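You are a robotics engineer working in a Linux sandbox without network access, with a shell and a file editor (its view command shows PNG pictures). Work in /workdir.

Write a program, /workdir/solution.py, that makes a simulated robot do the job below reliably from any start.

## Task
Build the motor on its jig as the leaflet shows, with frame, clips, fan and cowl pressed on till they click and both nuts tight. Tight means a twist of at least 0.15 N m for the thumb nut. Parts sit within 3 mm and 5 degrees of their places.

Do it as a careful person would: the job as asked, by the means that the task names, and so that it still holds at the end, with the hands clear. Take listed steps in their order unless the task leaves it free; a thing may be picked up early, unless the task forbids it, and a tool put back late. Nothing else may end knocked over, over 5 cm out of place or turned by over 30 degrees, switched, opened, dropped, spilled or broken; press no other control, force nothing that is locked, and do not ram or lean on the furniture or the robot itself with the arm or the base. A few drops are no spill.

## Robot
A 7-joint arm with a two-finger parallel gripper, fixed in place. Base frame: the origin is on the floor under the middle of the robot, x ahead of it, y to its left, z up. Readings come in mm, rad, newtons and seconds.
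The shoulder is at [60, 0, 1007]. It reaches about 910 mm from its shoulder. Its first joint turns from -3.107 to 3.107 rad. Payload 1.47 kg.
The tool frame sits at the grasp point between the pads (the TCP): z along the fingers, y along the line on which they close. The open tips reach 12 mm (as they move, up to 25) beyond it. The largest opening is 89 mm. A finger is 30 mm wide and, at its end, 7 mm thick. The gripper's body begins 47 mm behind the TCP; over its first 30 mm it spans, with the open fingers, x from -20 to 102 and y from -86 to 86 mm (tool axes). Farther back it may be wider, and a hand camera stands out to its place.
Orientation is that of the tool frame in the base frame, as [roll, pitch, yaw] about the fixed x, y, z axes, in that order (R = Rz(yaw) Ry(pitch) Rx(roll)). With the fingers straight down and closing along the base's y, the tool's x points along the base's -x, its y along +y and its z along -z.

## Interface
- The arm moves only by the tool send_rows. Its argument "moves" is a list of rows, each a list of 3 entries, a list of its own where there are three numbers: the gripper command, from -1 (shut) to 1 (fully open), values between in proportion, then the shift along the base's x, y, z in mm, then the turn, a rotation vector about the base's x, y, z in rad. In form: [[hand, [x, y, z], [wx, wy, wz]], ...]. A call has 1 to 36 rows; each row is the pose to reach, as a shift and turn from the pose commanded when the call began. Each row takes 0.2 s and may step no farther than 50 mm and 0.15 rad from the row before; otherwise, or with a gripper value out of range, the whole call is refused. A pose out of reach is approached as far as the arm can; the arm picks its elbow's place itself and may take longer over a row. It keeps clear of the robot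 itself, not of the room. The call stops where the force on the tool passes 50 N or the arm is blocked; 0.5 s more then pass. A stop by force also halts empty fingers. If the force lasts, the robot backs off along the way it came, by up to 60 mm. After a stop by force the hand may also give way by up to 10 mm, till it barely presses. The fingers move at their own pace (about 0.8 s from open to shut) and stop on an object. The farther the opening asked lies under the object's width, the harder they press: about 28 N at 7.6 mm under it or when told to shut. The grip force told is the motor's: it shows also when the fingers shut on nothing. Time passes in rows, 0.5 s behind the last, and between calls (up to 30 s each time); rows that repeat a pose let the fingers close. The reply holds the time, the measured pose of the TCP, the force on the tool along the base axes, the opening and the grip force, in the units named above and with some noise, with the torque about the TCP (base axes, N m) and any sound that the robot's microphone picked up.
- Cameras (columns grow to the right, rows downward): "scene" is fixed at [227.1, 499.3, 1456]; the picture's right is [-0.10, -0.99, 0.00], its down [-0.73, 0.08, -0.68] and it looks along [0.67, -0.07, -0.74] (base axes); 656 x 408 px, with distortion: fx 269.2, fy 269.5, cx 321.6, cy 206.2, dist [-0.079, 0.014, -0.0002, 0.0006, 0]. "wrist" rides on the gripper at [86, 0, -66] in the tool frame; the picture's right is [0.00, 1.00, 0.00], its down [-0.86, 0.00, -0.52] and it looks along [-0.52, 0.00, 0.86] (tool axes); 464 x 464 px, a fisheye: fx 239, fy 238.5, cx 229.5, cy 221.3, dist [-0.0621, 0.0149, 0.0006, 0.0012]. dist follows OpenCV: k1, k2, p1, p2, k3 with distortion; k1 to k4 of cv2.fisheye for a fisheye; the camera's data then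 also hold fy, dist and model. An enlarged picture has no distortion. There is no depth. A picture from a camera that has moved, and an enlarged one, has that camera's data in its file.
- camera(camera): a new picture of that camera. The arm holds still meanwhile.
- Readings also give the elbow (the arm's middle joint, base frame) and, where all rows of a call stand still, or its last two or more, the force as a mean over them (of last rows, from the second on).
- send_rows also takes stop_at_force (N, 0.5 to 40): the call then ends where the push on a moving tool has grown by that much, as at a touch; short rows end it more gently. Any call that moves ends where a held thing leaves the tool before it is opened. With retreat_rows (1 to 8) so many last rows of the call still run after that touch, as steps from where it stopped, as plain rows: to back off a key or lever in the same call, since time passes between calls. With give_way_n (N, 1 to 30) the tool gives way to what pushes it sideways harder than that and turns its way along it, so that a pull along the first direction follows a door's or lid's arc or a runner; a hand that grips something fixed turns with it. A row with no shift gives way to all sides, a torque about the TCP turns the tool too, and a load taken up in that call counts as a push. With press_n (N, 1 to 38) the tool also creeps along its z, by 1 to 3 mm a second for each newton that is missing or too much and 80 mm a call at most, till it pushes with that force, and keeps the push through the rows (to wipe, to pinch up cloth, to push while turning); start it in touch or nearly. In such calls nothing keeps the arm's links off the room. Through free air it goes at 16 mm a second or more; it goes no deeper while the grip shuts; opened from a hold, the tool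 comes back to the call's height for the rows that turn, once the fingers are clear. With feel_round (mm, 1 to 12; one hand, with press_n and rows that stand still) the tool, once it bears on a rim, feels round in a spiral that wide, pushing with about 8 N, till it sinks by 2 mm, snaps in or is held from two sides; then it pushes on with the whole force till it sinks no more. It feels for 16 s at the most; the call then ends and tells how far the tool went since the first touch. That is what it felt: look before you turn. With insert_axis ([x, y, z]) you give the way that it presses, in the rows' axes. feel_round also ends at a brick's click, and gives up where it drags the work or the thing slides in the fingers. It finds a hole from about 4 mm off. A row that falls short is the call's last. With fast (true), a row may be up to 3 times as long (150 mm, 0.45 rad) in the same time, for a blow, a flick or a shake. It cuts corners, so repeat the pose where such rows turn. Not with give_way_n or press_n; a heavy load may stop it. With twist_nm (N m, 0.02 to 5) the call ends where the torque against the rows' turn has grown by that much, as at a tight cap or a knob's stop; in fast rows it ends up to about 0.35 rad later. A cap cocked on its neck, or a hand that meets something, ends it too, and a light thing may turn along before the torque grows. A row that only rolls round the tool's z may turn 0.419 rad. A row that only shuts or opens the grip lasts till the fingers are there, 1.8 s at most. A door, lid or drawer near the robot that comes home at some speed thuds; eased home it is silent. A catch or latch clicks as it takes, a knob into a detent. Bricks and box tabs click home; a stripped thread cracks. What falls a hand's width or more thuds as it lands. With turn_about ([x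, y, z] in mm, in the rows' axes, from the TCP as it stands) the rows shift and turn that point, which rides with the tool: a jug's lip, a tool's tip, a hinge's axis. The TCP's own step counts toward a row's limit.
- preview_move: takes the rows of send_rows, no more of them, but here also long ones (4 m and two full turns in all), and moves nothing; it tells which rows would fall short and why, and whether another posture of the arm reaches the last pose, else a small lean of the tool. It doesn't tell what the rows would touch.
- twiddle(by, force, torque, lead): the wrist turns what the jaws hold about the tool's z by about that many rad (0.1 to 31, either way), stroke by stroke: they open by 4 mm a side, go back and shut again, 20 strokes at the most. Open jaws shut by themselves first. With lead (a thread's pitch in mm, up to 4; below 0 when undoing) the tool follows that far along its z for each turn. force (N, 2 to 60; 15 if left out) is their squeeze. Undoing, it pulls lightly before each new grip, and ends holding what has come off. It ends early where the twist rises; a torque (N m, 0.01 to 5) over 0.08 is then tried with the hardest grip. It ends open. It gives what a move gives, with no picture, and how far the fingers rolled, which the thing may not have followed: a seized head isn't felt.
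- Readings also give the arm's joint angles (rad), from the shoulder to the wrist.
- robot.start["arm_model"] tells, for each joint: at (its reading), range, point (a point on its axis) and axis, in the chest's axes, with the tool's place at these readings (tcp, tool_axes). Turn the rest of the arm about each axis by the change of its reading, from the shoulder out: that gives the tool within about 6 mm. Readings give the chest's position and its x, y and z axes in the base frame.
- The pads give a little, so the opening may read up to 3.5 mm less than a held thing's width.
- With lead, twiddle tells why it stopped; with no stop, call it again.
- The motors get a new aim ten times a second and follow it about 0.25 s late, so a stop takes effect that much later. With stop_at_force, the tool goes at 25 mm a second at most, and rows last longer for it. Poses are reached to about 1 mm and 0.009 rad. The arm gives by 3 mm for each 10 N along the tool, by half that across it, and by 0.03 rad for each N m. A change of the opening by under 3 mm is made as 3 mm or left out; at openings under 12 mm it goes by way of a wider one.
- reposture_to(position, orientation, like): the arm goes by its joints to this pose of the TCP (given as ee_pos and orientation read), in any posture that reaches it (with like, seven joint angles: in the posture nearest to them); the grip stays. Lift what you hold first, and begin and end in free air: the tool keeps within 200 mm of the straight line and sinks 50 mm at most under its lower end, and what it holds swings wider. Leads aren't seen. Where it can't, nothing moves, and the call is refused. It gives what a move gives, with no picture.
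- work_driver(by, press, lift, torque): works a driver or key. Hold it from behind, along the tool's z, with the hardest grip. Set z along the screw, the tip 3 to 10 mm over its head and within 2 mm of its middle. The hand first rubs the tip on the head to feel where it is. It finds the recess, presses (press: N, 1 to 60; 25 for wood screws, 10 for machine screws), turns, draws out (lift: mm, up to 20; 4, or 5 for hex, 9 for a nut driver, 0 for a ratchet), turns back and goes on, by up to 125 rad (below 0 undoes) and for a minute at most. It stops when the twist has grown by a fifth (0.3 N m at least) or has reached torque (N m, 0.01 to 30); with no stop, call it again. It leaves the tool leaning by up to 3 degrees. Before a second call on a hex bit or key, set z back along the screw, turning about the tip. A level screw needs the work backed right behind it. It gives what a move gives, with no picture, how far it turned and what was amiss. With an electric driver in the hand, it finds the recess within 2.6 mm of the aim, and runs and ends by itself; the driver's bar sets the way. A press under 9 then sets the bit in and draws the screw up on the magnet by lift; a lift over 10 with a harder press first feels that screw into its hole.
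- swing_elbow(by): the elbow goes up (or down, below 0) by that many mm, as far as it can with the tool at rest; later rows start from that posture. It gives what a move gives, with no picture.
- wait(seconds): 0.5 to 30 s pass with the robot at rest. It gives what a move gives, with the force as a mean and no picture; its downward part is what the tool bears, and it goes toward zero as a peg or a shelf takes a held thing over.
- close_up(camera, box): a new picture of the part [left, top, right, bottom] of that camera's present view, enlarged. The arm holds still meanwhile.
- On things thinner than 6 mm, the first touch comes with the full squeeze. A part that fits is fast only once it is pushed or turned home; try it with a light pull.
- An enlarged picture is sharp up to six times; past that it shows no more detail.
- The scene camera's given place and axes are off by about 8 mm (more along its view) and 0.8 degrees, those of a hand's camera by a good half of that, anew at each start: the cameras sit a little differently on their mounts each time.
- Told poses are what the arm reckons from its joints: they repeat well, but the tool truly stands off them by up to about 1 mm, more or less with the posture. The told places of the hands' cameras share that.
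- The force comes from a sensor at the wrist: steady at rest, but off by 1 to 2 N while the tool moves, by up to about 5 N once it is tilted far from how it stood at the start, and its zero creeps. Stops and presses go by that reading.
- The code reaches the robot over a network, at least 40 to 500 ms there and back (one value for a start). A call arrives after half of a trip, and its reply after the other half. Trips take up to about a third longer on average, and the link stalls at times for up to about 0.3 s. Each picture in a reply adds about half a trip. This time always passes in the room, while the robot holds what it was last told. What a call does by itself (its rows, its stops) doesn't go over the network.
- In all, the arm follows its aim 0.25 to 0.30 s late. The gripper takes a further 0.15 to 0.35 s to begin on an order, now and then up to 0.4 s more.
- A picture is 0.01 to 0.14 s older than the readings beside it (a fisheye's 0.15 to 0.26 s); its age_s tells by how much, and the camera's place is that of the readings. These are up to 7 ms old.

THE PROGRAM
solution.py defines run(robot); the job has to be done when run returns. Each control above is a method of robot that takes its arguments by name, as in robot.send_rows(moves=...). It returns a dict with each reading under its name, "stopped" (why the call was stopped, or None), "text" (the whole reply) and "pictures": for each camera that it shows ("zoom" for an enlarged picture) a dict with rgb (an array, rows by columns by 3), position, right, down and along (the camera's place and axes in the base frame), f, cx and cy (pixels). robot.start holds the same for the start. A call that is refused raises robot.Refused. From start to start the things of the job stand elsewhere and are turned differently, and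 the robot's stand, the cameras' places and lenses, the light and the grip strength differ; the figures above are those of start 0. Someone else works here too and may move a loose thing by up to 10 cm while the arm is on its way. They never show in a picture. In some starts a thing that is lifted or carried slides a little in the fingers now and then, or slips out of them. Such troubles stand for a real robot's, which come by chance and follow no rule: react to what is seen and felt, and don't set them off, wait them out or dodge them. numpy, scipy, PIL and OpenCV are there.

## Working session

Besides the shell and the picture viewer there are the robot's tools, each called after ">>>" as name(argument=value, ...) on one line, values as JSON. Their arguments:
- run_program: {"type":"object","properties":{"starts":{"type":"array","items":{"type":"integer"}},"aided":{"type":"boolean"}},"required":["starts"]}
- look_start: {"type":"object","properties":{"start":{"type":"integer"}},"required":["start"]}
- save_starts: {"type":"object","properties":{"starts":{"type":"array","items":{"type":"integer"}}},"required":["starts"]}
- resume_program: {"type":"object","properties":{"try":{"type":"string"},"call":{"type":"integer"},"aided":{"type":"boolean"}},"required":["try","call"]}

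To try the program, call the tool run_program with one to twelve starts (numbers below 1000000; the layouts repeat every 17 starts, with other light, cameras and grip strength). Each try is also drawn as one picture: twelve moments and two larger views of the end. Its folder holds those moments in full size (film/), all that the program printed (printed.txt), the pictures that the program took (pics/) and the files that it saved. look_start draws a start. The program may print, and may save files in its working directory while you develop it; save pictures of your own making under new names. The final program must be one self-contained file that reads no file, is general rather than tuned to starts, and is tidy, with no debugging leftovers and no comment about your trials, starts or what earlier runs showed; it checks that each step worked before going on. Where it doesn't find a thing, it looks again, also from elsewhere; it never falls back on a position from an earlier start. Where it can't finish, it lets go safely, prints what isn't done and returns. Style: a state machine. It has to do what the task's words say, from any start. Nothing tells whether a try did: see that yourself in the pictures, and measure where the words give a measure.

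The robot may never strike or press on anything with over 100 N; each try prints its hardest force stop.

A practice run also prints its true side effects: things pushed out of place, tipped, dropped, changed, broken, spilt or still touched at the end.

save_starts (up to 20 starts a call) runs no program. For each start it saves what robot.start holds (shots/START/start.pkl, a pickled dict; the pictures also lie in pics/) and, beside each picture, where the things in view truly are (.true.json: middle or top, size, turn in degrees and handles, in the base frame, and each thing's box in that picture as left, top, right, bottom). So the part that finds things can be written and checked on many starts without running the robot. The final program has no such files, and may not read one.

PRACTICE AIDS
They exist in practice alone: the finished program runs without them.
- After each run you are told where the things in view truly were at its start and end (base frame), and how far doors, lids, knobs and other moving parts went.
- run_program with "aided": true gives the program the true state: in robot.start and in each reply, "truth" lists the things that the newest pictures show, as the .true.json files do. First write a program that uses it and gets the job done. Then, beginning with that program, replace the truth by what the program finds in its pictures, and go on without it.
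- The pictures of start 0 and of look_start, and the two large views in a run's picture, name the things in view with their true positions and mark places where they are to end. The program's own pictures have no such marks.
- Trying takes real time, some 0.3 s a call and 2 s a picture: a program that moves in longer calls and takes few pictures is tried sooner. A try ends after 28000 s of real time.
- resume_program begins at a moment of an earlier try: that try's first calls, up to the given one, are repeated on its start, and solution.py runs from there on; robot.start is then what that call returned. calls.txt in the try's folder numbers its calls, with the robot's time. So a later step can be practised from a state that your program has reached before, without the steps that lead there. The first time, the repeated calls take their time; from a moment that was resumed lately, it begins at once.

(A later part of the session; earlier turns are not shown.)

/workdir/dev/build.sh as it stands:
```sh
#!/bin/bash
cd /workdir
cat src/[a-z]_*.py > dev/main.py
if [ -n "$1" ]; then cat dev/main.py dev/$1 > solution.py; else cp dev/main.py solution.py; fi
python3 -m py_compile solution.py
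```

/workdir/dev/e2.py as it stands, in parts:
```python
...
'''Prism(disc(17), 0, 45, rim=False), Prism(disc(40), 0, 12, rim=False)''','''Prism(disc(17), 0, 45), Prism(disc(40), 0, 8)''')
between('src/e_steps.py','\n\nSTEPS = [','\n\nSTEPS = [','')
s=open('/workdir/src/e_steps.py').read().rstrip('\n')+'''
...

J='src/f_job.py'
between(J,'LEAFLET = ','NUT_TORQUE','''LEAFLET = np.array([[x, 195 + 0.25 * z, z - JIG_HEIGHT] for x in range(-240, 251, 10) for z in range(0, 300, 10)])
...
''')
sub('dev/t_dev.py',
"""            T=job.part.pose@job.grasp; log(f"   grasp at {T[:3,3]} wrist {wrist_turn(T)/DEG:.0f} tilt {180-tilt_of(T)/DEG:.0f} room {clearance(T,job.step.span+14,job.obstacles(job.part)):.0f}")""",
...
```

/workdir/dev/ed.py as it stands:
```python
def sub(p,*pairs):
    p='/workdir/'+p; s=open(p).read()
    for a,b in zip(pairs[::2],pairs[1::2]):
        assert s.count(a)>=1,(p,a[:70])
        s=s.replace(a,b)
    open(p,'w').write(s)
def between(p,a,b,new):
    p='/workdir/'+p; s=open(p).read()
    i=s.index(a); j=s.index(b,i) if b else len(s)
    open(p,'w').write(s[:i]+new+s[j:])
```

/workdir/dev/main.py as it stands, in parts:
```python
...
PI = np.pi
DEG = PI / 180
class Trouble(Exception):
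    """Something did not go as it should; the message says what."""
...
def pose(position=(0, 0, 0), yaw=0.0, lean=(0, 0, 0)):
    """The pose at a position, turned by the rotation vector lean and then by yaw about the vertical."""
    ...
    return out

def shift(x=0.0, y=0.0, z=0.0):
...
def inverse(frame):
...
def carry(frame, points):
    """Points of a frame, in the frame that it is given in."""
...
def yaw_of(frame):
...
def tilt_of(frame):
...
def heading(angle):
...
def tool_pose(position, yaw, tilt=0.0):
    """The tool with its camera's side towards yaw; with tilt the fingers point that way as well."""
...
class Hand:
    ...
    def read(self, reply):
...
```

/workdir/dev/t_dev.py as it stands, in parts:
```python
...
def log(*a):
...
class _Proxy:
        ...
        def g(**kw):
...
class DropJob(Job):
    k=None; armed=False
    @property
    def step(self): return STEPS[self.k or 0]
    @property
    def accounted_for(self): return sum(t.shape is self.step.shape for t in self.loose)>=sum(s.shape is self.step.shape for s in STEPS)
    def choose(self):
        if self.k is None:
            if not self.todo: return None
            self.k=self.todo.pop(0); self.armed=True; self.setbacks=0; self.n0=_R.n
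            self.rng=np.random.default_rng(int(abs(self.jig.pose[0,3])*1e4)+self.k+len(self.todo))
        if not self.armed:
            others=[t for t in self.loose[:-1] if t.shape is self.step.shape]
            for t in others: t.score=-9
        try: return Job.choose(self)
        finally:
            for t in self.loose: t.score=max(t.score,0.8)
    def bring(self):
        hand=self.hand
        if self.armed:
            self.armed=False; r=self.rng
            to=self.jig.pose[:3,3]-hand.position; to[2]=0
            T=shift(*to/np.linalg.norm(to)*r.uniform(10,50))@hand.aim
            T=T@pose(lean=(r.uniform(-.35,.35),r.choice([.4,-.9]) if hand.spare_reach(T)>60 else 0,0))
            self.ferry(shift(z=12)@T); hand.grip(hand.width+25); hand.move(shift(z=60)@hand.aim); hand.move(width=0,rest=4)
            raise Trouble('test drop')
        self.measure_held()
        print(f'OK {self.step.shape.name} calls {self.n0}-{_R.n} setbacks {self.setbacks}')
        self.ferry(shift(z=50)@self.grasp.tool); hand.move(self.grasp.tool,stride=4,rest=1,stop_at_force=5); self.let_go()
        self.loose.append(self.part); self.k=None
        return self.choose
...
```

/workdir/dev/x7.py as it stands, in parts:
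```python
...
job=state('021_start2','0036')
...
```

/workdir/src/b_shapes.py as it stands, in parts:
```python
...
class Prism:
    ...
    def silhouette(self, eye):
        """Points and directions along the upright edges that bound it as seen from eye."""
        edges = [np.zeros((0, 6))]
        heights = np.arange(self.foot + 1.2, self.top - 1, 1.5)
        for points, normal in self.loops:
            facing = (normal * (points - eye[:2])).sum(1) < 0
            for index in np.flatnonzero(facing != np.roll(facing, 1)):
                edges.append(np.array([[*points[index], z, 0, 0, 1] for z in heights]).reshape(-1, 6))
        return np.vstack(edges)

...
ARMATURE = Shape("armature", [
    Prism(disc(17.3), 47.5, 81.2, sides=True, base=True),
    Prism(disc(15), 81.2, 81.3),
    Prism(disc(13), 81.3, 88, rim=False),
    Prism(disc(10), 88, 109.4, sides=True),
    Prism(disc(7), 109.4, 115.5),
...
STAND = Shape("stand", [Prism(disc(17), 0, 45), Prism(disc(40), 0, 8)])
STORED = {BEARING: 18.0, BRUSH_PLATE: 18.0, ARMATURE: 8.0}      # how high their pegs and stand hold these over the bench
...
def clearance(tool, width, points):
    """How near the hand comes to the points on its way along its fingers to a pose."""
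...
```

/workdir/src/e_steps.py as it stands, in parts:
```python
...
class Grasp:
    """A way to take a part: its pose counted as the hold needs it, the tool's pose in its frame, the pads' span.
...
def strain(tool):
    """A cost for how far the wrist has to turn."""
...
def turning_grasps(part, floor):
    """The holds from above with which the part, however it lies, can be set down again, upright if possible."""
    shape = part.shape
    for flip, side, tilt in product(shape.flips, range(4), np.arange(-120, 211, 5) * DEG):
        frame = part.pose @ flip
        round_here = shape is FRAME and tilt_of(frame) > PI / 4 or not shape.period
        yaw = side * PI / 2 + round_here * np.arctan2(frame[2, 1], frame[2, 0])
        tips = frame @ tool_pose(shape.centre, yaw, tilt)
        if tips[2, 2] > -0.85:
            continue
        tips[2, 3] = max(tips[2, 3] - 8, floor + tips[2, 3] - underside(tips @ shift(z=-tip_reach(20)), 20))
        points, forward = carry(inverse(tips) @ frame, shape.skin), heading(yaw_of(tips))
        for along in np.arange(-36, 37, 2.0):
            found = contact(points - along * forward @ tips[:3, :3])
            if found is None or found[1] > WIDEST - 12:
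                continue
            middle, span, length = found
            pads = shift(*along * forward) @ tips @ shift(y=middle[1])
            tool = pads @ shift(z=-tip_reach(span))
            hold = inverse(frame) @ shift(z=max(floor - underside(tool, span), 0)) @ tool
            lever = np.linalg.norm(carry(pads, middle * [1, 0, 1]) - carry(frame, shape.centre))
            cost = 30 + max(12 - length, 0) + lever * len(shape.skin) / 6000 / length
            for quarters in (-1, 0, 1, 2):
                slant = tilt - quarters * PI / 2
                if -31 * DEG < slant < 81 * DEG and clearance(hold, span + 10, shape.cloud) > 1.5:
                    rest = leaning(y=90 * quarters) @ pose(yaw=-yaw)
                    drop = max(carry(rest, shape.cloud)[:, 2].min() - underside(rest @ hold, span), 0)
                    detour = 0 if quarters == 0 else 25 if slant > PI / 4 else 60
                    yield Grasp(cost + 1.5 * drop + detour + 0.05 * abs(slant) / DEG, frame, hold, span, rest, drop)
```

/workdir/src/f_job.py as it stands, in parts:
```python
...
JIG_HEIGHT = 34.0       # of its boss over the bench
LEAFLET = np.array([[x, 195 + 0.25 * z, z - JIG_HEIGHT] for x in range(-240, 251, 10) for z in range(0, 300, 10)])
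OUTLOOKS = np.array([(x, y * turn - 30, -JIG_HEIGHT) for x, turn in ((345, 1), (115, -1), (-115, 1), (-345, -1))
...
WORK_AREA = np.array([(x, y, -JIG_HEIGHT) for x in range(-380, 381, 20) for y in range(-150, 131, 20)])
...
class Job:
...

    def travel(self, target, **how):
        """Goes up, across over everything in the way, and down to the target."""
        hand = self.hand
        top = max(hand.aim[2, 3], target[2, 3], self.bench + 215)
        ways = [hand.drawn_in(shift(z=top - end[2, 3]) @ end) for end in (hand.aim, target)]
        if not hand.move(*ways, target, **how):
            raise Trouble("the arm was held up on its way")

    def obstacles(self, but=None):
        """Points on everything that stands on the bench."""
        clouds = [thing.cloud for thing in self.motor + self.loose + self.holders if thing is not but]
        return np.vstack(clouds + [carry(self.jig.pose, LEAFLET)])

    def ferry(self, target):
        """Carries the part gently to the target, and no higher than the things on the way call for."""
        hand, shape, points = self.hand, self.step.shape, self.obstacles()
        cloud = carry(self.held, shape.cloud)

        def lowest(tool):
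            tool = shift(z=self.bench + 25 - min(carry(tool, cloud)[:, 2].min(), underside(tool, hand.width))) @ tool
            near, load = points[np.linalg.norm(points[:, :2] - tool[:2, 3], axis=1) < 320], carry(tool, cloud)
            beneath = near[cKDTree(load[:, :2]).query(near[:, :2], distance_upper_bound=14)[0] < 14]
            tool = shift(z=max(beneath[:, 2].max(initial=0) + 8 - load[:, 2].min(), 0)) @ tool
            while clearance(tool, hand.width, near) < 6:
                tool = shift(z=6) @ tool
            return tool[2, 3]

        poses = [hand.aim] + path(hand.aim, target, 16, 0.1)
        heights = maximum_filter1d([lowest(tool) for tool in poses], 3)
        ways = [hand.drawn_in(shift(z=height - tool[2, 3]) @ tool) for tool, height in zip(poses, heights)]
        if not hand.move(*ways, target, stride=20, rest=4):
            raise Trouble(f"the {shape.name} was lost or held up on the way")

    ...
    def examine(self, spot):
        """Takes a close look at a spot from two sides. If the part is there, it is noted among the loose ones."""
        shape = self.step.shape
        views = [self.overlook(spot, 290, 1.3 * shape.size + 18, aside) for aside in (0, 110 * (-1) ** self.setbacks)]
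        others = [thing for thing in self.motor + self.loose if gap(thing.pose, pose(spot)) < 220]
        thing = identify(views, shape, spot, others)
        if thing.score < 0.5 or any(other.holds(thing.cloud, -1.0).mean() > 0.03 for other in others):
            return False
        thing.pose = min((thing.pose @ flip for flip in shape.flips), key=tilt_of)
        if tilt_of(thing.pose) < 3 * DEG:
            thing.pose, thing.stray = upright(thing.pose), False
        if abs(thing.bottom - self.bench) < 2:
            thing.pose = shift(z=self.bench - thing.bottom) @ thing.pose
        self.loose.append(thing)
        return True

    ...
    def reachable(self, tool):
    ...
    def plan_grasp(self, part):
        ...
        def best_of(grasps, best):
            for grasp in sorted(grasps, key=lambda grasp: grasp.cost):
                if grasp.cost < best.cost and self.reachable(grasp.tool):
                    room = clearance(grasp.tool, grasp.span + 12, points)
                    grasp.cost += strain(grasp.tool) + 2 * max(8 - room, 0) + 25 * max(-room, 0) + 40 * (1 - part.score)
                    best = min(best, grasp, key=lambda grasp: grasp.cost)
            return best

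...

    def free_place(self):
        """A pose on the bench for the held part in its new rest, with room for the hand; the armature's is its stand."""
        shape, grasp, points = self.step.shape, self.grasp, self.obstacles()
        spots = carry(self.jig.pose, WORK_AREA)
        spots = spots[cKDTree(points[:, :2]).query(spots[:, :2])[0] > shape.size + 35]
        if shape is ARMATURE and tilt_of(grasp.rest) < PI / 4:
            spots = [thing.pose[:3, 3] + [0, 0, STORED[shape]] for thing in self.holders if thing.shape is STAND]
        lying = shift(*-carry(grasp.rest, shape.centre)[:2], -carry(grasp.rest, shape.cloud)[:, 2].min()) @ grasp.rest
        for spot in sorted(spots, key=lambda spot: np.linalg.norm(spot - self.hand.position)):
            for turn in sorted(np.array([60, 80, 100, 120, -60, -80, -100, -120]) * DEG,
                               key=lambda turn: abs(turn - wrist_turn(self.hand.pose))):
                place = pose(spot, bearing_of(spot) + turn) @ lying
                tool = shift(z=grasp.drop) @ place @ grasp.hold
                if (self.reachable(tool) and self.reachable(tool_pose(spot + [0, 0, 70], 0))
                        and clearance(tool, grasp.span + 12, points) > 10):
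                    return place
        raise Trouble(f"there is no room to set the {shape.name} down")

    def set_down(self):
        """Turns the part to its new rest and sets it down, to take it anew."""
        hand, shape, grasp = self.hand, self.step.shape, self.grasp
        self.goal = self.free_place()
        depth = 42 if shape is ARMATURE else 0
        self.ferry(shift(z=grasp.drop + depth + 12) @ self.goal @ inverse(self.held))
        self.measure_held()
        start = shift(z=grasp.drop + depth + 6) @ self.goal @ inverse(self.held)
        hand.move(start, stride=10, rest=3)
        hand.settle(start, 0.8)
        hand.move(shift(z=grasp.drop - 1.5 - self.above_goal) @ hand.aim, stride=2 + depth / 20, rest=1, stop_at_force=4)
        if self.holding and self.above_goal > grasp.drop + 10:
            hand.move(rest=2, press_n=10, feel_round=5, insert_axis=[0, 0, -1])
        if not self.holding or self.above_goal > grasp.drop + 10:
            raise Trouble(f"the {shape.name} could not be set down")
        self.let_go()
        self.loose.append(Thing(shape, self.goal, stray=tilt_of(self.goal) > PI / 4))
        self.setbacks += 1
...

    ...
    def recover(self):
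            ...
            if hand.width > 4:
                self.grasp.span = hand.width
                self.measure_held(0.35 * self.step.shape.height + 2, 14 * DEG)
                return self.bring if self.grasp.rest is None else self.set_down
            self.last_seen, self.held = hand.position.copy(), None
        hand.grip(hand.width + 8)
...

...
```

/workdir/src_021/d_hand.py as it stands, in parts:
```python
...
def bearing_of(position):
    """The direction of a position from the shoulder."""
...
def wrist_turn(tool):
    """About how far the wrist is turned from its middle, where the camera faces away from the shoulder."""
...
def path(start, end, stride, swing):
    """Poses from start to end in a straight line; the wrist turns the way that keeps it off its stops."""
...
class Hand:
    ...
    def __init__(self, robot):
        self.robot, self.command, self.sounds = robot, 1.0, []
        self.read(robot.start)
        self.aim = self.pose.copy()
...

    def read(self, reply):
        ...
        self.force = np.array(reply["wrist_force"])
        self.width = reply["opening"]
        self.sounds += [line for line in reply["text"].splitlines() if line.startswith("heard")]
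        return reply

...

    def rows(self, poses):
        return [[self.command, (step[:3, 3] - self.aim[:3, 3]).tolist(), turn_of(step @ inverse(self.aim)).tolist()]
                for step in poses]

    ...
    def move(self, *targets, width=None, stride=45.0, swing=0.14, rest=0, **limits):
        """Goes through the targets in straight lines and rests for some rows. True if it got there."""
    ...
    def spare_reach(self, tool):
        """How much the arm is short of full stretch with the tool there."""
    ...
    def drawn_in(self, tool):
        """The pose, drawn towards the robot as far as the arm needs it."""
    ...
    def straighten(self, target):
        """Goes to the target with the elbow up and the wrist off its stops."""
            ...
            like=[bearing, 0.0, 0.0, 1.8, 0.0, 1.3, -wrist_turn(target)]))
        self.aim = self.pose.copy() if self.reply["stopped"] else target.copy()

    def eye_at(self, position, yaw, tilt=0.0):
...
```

View /workdir/pics/m.png

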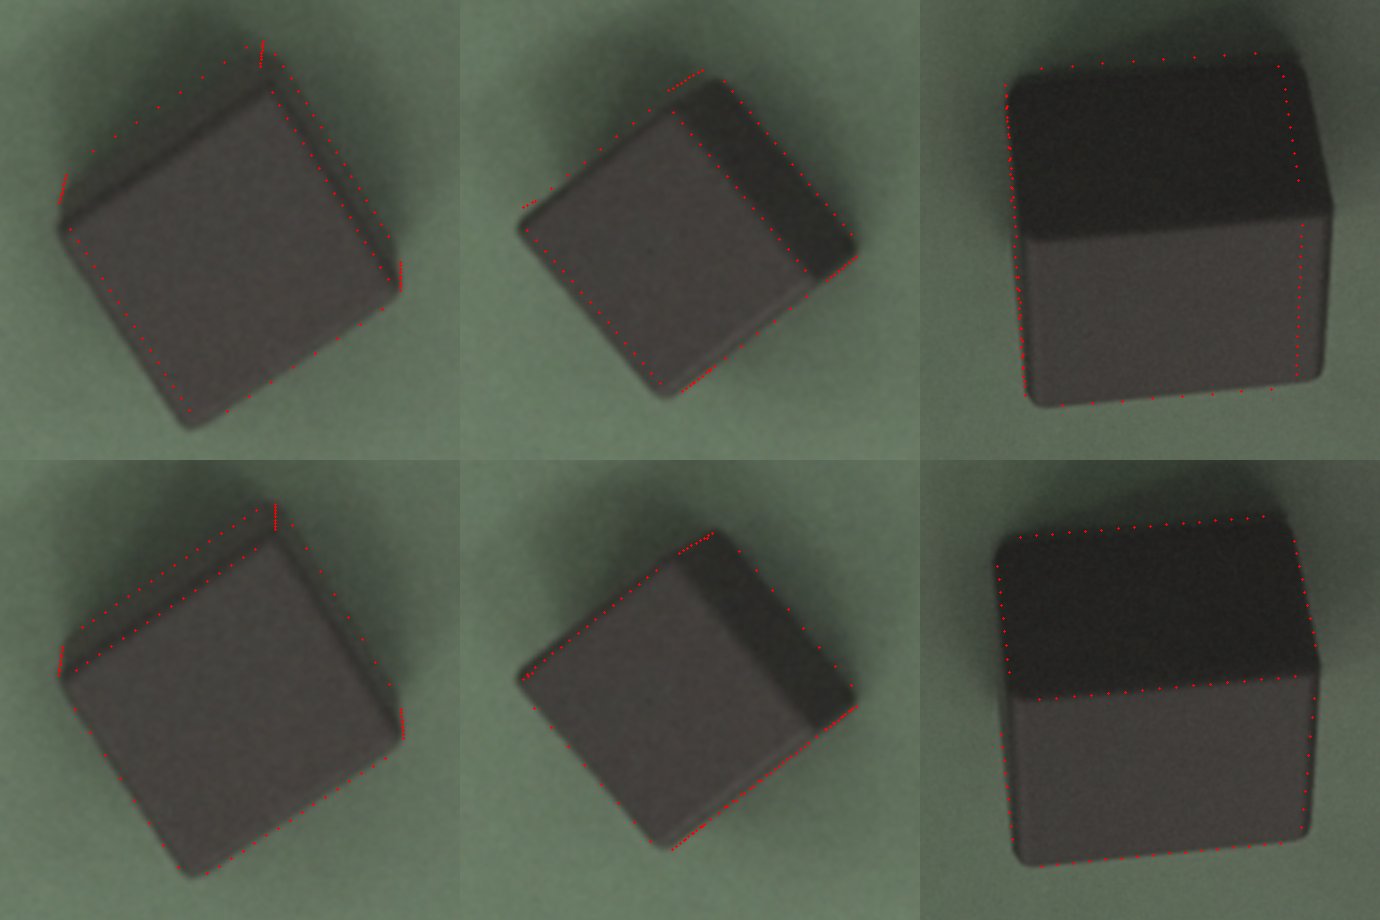

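```bash
cd /workdir/dev && python3 - <<'E'
import glob,re,collections
W=collections.defaultdict(list)
for f in sorted(glob.glob('/workdir/runs/021*/log.txt')):
    L=open(f).read().split('== ')
    for b in L:
        h=b.split('\n')[0].split()
        if 'pick' in h:
            w=re.findall(r' w([\d.]+)',b)
            if len(w)>=3: W[' '.join(h[1:h.index('pick')])].append(float(w[2]))
for k,v in W.items(): print(k,v)
E
G=$(grep -l "^class Shape" ../src/*.py | xargs basename) && python3 - <<E
from ed import *
sub('src/$G','''        heights = np.arange(self.foot + 1.2, self.top - 1, 1.5)
''','''        heights = np.arange(self.foot + 1.2, self.top - 1, np.clip((self.top - self.foot) / 20, 0.7, 1.5))
''')
E
./build.sh t_dev.py >/dev/null; python3 x10.py 'brush|nut|clip' 023_start1 023_start9
```

```text
drive end shield [58.1, 58.0, 58.1, 58.0, 58.0, 58.0, 58.0, 58.0]
bearing [25.7, 25.7, 25.7, 25.5, 25.6, 25.6, 25.6, 25.6, 25.6, 25.6, 25.6, 25.6]
frame [58.1, 58.0, 58.1, 58.0, 58.0, 58.0, 58.0, 58.0]
magnet [13.3, 13.3, 0.0, 13.2, 13.2, 13.2, 13.2, 13.2, 13.2, 13.2, 13.2, 13.2, 13.2]
armature [20.1, 20.0, 10.0, 20.0, 20.0, 19.9, 20.0]
brush plate [57.6, 57.6, 57.6, 57.6, 57.5, 57.6]
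brush [10.0, 10.0, 10.0, 10.0, 10.0, 10.0, 10.0, 10.0, 10.1, 10.1, 10.0, 10.0]
clip [19.2, 19.2, 19.2, 19.2, 19.2, 19.2, 19.2, 19.2, 19.1, 19.1, 19.2, 19.2]
sleeve [14.8, 14.8, 14.8, 14.8, 14.8, 14.8, 14.8, 14.7, 14.7, 14.8, 14.8]
fan end shield [58.0, 58.0, 58.0, 58.0]
thumb nut [22.4, 22.8, 22.8, 22.8, 22.5, 22.8, 22.8]
fan [44.9, 44.8, 44.8]
cowl [57.1, 57.6, 57.6]
023_start1 82 clip old 0.62 new 0.74 up [ 0.   -0.03 -1.  ] bottom 0.1 2.2s 
023_start1 133 clip old 0.73 new 0.75 up [-1.   -0.01  0.01] bottom -0.3 2.4s 
023_start1 192 brush old 0.72 new 0.87 up [-0.99  0.11  0.02] bottom -0.4 1.5s swapped 0.61
023_start1 321 brush old 0.26 new 0.41 up [-0.01  0.08  1.  ] bottom -0.5 1.4s swapped 0.37
023_start1 325 brush old 0.32 new 0.23 up [0.01 0.94 0.34] bottom 3.0 1.4s swapped 0.27
023_start1 329 brush old 0.27 new 0.31 up [-0.05  1.    0.08] bottom -1.1 1.6s swapped 0.26
023_start1 337 brush old 0.26 new 0.30 up [0.01 1.   0.  ] bottom -0.0 1.4s swapped 0.21
023_start1 341 brush old 0.58 new 0.36 up [-0.  1.  0.] bottom 0.1 1.6s swapped 0.28
023_start1 361 brush old 0.73 new 0.92 up [-0.01 -0.01  1.  ] bottom 0.5 1.4s swapped 0.72
023_start9 91 clip old 0.84 new 0.81 up [-1.    0.02 -0.01] bottom -0.9 2.2s 
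023_start9 211 thumbnut old 0.53 new 0.52 up [-0.07 -0.03 -1.  ] bottom -0.3 1.4s 
023_start9 318 brush old 0.71 new 0.72 up [-1.   -0.03 -0.01] bottom 0.1 1.2s swapped 0.61
023_start9 341 brush old 0.77 new 0.94 up [ 0.01 -0.02  1.  ] bottom -1.0 1.7s swapped 0.72
```

```bash
cd /workdir/dev && python3 - <<'E'
from ed import *
sub('src/d_hand.py',
'''        self.robot, self.command, self.sounds = robot, 1.0, []
''','''        self.robot, self.command, self.sounds, self.fell_short = robot, 1.0, [], False
''',
'''        self.width = reply["opening"]
''','''        self.width = reply["opening"]
        self.fell_short |= "out of reach" in reply["text"]
''',
'''    def rows(self, poses):
''','''    @property
    def tangled(self):
        """Whether the arm has strayed far from its usual posture."""
        _, _, upper_roll, _, lower_roll, wrist_bend, _ = self.reply["joint angles"]
        return (self.fell_short or abs(upper_roll) > 0.8 or abs(lower_roll) > 1.4 or wrist_bend < 0.1
                or tilt_of(self.pose) < 125 * DEG)

    def rows(self, poses):
''',
'''        self.aim = self.pose.copy() if self.reply["stopped"] else target.copy()
''','''        self.aim, self.fell_short = self.pose.copy() if self.reply["stopped"] else target.copy(), False
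''')
sub('src/e_steps.py','yield Grasp(cost + 1.5 * drop + detour + 0.05 * abs(slant) / DEG, frame, hold, span, rest, drop)',
'''effort = detour + 1.5 * drop + 0.3 * drop ** 2 + 0.05 * abs(slant) / DEG
                    yield Grasp(cost + effort, frame, hold, span, rest, drop)''')
sub('src/f_job.py','[[x, 195 + 0.25 * z,','[[x, 172 + 0.25 * z,',
'thing.score < 0.5 or any(other.holds','thing.score < 0.45 or any(other.holds',
'''    def ferry(self, target):
        """Carries the part gently to the target, and''','''    def ferry(self, *targets):
        """Carries the part gently through the targets, and''',
'''        poses = [hand.aim] + path(hand.aim, target, 16, 0.1)
''','''        poses = [hand.aim]
        for target in targets:
            poses += path(poses[-1], target, 16, 0.1)
''','hand.move(*ways, target, stride=20, rest=4)','hand.move(*ways, targets[-1], stride=20, rest=4)',
'''        self.ferry(shift(z=grasp.drop + depth + 12) @ self.goal @ inverse(self.held))
''','''        over = shift(z=grasp.drop + depth + 12) @ self.goal @ inverse(self.held)
        self.ferry(tool_pose(over[:3, 3], yaw_of(over)), over)
''',
'''                self.grasp.span = hand.width
''','''                self.grasp.span = hand.width
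                if hand.tangled:
                    self.unwind()
''',
'''                    room = clearance(grasp.tool, grasp.span + 12, points)
''','''                    room = clearance(grasp.tool, grasp.span + 12, points)
                    if room < -12:
                        continue
''')
between('src/f_job.py','    def travel(','    def obstacles','''    def unwind(self):
        """Lifts the hand high, draws it in and brings the arm back to its usual posture."""
        hand, bearing = self.hand, bearing_of(self.hand.position)
        home = tool_pose([60, 0, self.bench + 360] + 430 * heading(bearing), bearing)
        high = hand.drawn_in(shift(z=max(self.bench + 230 - hand.aim[2, 3], 0)) @ hand.aim)
        hand.move(high, shift(*(home - high)[:3, 3]) @ high, stride=30)
        hand.straighten(home)

    def travel(self, target, **how):
        """Goes up, across over everything in the way, and down to the target."""
        hand = self.hand
        for _ in range(2):
            if hand.tangled:
                self.unwind()
            top = max(hand.aim[2, 3], target[2, 3], self.bench + 215)
            ways = [hand.drawn_in(shift(z=top - end[2, 3]) @ end) for end in (hand.aim, target)]
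            if hand.move(*ways, target, **how):
                return
            if not hand.fell_short:
                break
        raise Trouble("the arm was held up on its way")

''')
between('src/f_job.py','    def free_place(','    def set_down','''    def free_place(self):
        """A pose on the bench for the held part in its new rest, where the hand has room now and to take it again.

        The armature can only be stood up in its stand.
        """
        hand, shape, grasp, points = self.hand, self.step.shape, self.grasp, self.obstacles()
        lying = shift(*-carry(grasp.rest, shape.centre)[:2], -carry(grasp.rest, shape.cloud)[:, 2].min()) @ grasp.rest
        stands, steep = tilt_of(grasp.rest) < PI / 4, tilt_of(grasp.rest @ grasp.hold) < 135 * DEG
        spots = carry(self.jig.pose, WORK_AREA)
        if shape is ARMATURE and stands:
            spots = np.array([thing.pose[:3, 3] + [0, 0, STORED[shape]] for thing in self.holders if thing.shape is STAND])
        room = cKDTree(points[:, :2]).query(spots[:, :2])[0] - shape.radius
        costs = (np.maximum(70 - room, 0) + 0.1 * abs(np.linalg.norm(spots - hand.shoulder, axis=1) - 600)
                 + 0.05 * np.linalg.norm(spots - hand.position, axis=1))
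        best = np.inf, None
        for cost, spot in sorted(zip(costs, spots), key=lambda entry: entry[0])[:60]:
            for turn in np.array([60, 80, 100, -60, -80, -100] if steep else range(-120, 121, 30)) * DEG:
                place = pose(spot, bearing_of(spot) + turn - yaw_of(lying @ grasp.hold)) @ lying
                tool = shift(z=grasp.drop) @ place @ grasp.hold
                over_work_area = abs(carry(inverse(self.jig.pose) @ tool, (0, 0, -200))[0]) < 430
                if cost > best[0] or not self.reachable(tool) or not (over_work_area or shape is ARMATURE):
                    continue
                towards_top = np.arctan2(place[1, 2], place[0, 2]) if abs(place[2, 2]) < 0.7 else yaw_of(tool)
                again = tool_pose(spot + [0, 0, shape.size + 10], towards_top, -20 * DEG * (not stands))
                now, later = (clearance(each, grasp.span + 12, points) for each in (tool, again))
                total = (cost + max(35 - now, 0) + 5 * abs(turn - wrist_turn(hand.pose)) + strain(again)
                         + 2 * max(12 - later, 0) + 60 * (not self.reachable(again)))
                if now > 6 and total < best[0]:
                    best = total, place
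        if best[1] is None:
            raise Trouble(f"there is no room to set the {shape.name} down")
        return best[1]

''')
sub('dev/t_dev.py','r.choice([.4,-.9]) if hand.spare_reach(T)>60 else 0','r.choice([.45,-.45]) if hand.spare_reach(T)>100 else .3','self.ferry(shift(z=12)@T)','self.ferry(shift(z=30)@T)')
E
./build.sh t_dev.py; cat x7.py
```

```text
from off import *
job=state('021_start2','0036')
B=job.bench
job.hand.robot=None
for k,rest,at in [(11,(90,0),(150,-60)),(3,(90,0),(-300,-100)),(3,(-90,0),(-300,-100)),(7,(0,90),(150,-60)),(9,(90,0),(150,-60)),(9,(0,90),(150,-60)),(9,(180,0),(150,-60)),(15,(90,0),(150,-60)),(2,(90,0,12),(-100,140)),(5,(90,0),(-300,-100)),(5,(101,0),(-300,-100)),(18,(180,0),(150,-60)),(1,(90,0),(150,-60)),(0,(180,0),(-300,-100))]:
    st=STEPS[k]; sh=st.shape
    job.loose=[]; job.built=[]
    Job.step=property(lambda s,st=st:st)
    p=Thing(sh,pose(yaw=0.9)@leaning(*rest),stray=True); c=carry(job.jig.pose,(*at,0))
    p.pose=shift(*c[:2]-p.middle[:2],B-p.bottom)@p.pose
    t=time.time(); g=job.plan_grasp(p)
    if g.hold is None: print(sh.name,rest,'none'); continue
    T=g.tool; tip=carry(T,(0,0,tip_reach(g.span)))
    f=contact(carry(inverse(g.hold@shift(z=tip_reach(g.span))),sh.skin))
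    job.grasp=g; t1=time.time()-t; pl=job.free_place()
    print(f"{sh.name:9.9}{str(rest):12} cost {g.cost:.0f} span {g.span:.1f} tilt {np.arcsin(-T[2,0])/DEG:.0f} wrist {wrist_turn(T)/DEG:.0f} tip h {tip[2]-B:.1f} under {underside(T,g.span)-B:.1f} len {f[2]:.0f} to {tilt_of(g.rest)/DEG:.0f} slant {180-tilt_of(g.rest@g.hold)/DEG:.0f} drop {g.drop:.1f} tip own {carry(g.hold,(0,0,tip_reach(g.span))).round()} {t1:.1f}s {time.time()-t-t1:.1f}s")
```

```bash
cd /workdir/dev && python3 - <<'E'
from ed import *
sub('src/f_job.py',' + turn - yaw_of(lying @ grasp.hold)) @ lying',' + turn) @ lying')
sub('dev/x7.py','(15,(90,0),(150,-60)),','(15,(90,0),(150,-60)),(15,(180,0),(150,-60)),(7,(90,0),(150,-60)),(17,(180,0),(150,-60)),(17,(90,0),(150,-60)),(18,(90,0),(150,-60)),(6,(180,0),(-300,-100)),(14,(180,0),(-300,-100)),(5,(76,0),(-300,-100)),','''{t1:.1f}s {time.time()-t-t1:.1f}s")''','''{t1:.1f}s {time.time()-t-t1:.1f}s",carry(inverse(job.jig.pose)@pl,sh.centre)[:2].round(),round(wrist_turn(pl@g.hold)/DEG))''')
E
./build.sh t_dev.py; python3 x7.py
```

```text
sleeve   (90, 0)      cost 35 span 14.9 tilt 15 wrist -48 tip h 4.5 under 0.0 len 14 to 0 slant 75 drop 0.0 tip own [-0. -3. 16.] 0.6s 3.5s [-340.  -90.] 62
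magnet   (90, 0)      cost 41 span 40.1 tilt 10 wrist 84 tip h 3.2 under 0.0 len 9 to 0 slant 80 drop 0.0 tip own [ 0. 14. 25.] 1.8s 3.2s [-340.  -90.] 62
magnet   (-90, 0)     cost 36 span 40.1 tilt 30 wrist 83 tip h 8.2 under 0.0 len 19 to 0 slant 60 drop 0.0 tip own [ 0. 16. 19.] 2.2s 3.2s [-360.  -90.] 62
brush    (0, 90)      cost 35 span 14.5 tilt 15 wrist 41 tip h 4.5 under 0.0 len 12 to 0 slant 75 drop 0.4 tip own [ 0.  0. 15.] 0.4s 3.1s [-340.  -90.] 62
clip     (90, 0)      cost 35 span 19.2 tilt 25 wrist -47 tip h 7.0 under 0.0 len 12 to 0 slant 65 drop 0.0 tip own [ 0.  0. 15.] 0.3s 3.4s [-300.  -70.] 62
clip     (0, 90)      cost 35 span 13.1 tilt 15 wrist 41 tip h 4.5 under 0.0 len 19 to 0 slant 75 drop 0.0 tip own [ 5. -0. 17.] 0.4s 3.3s [-340.  -90.] 62
clip     (180, 0)     cost 60 span 19.1 tilt 25 wrist -47 tip h 7.0 under -0.0 len 12 to 90 slant 65 drop 0.0 tip own [ 0.  8. 10.] 0.7s 3.6s [-300.  -70.] 62
thumb nut(90, 0)      cost 38 span 22.8 tilt 20 wrist -47 tip h 5.8 under 0.0 len 9 to 0 slant 70 drop 0.0 tip own [-0. -6. 16.] 0.4s 3.5s [-300.  -70.] 62
thumb nut(180, 0)     cost 69 span 22.8 tilt 15 wrist 41 tip h 4.5 under 0.0 len 3 to 90 slant 75 drop 0.0 tip own [ 4.  0. 11.] 0.5s 3.5s [-340.  -90.] 62
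brush    (90, 0)      cost 35 span 9.8 tilt 25 wrist -47 tip h 7.0 under 0.0 len 13 to 0 slant 65 drop 0.0 tip own [ 0. -0. 15.] 0.6s 3.6s [-340.  -70.] 62
fan      (180, 0)     cost 60 span 44.9 tilt 30 wrist -48 tip h 8.2 under 0.0 len 14 to 90 slant 60 drop 0.0 tip own [-0. -8.  7.] 1.8s 3.7s [-340.  -90.] 62
fan      (90, 0)      cost 35 span 44.9 tilt 30 wrist -47 tip h 14.5 under 6.3 len 13 to 0 slant 60 drop 0.0 tip own [ 0. -8. 15.] 0.9s 3.7s [-340.  -90.] 61
cowl     (90, 0)      cost 34 span 57.6 tilt 30 wrist -48 tip h 20.8 under 12.6 len 22 to 0 slant 60 drop 0.0 tip own [-0. -8. 16.] 1.2s 3.5s [-340.  -90.] 61
brush pla(180, 0)     cost 59 span 58.0 tilt 25 wrist -6 tip h 7.0 under 0.0 len 11 to 90 slant 65 drop 0.0 tip own [-10.  -0.   4.] 0.9s 1.9s [-380. -110.] 62
fan end s(180, 0)     cost 59 span 58.0 tilt 25 wrist -6 tip h 7.0 under 0.0 len 16 to 90 slant 65 drop 0.0 tip own [-10.  -0.   9.] 1.2s 2.0s [-380. -110.] 62
armature (76, 0)      cost 35 span 34.6 tilt 31 wrist -94 tip h 15.7 under 7.3 len 14 to 0 slant 45 drop 0.0 tip own [-0. -9. 78.] 1.5s 0.1s [-325.   49.] 0
frame (90, 0, 12) none
armature (90, 0)      cost 36 span 34.6 tilt 30 wrist -94 tip h 9.3 under 1.1 len 14 to 0 slant 60 drop 0.0 tip own [-0. -8. 80.] 1.5s 0.1s [-325.   49.] -61
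armature (101, 0)     cost 36 span 34.6 tilt 31 wrist -94 tip h 9.9 under 1.5 len 14 to 0 slant 70 drop 0.0 tip own [-0. -7. 82.] 1.3s 0.1s [-325.   49.] -61
cowl     (180, 0)     cost 60 span 57.6 tilt 30 wrist -48 tip h 8.2 under 0.0 len 24 to 90 slant 60 drop 0.0 tip own [ -0. -10.  16.] 2.7s 3.5s [-340.  -90.] 62
bearing  (90, 0)      cost 39 span 26.0 tilt 15 wrist -47 tip h 5.0 under 0.5 len 8 to 0 slant 75 drop 0.2 tip own [ 0. -8. 15.] 0.6s 3.5s [-340.  -90.] 62
drive end(180, 0)     cost 59 span 58.0 tilt 30 wrist -6 tip h 8.2 under 0.0 len 15 to 90 slant 60 drop 0.0 tip own [-18.   0.  16.] 2.5s 2.0s [-380. -110.] 61
```

```bash
cd /workdir/dev && python3 - <<'E'
import re
s=open('x7.py').read()
s=re.sub(r'for k,rest,at in .*:\n','for k,rest,at in [(2,(90,0,12),(-300,-100)),(2,(90,0,0),(150,-100)),(2,(90,0,-24),(250,-100))]:\n',s)
open('x7b.py','w').write(s)
E
python3 x7b.py; echo '{"drops":[15,2,5,1,6,17,18,7,9,3,14,11]}' > cfg.json; ./build.sh t_dev.py
```

```text
frame    (90, 0, 12)  cost 37 span 58.0 tilt 10 wrist -96 tip h 21.0 under 17.8 len 30 to 0 slant 80 drop 0.0 tip own [-2. -8. 28.] 0.6s 1.9s [-380. -110.] 61
frame    (90, 0, 0)   cost 36 span 58.0 tilt 20 wrist -46 tip h 21.0 under 15.2 len 32 to 0 slant 70 drop 0.0 tip own [ 0. -8. 26.] 0.7s 1.9s [-380. -110.] 61
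frame    (90, 0, -24) cost 37 span 58.0 tilt 10 wrist -39 tip h 21.0 under 17.8 len 30 to 0 slant 80 drop 0.0 tip own [ 3. -7. 24.] 0.6s 1.9s [-380. -110.] 61
```

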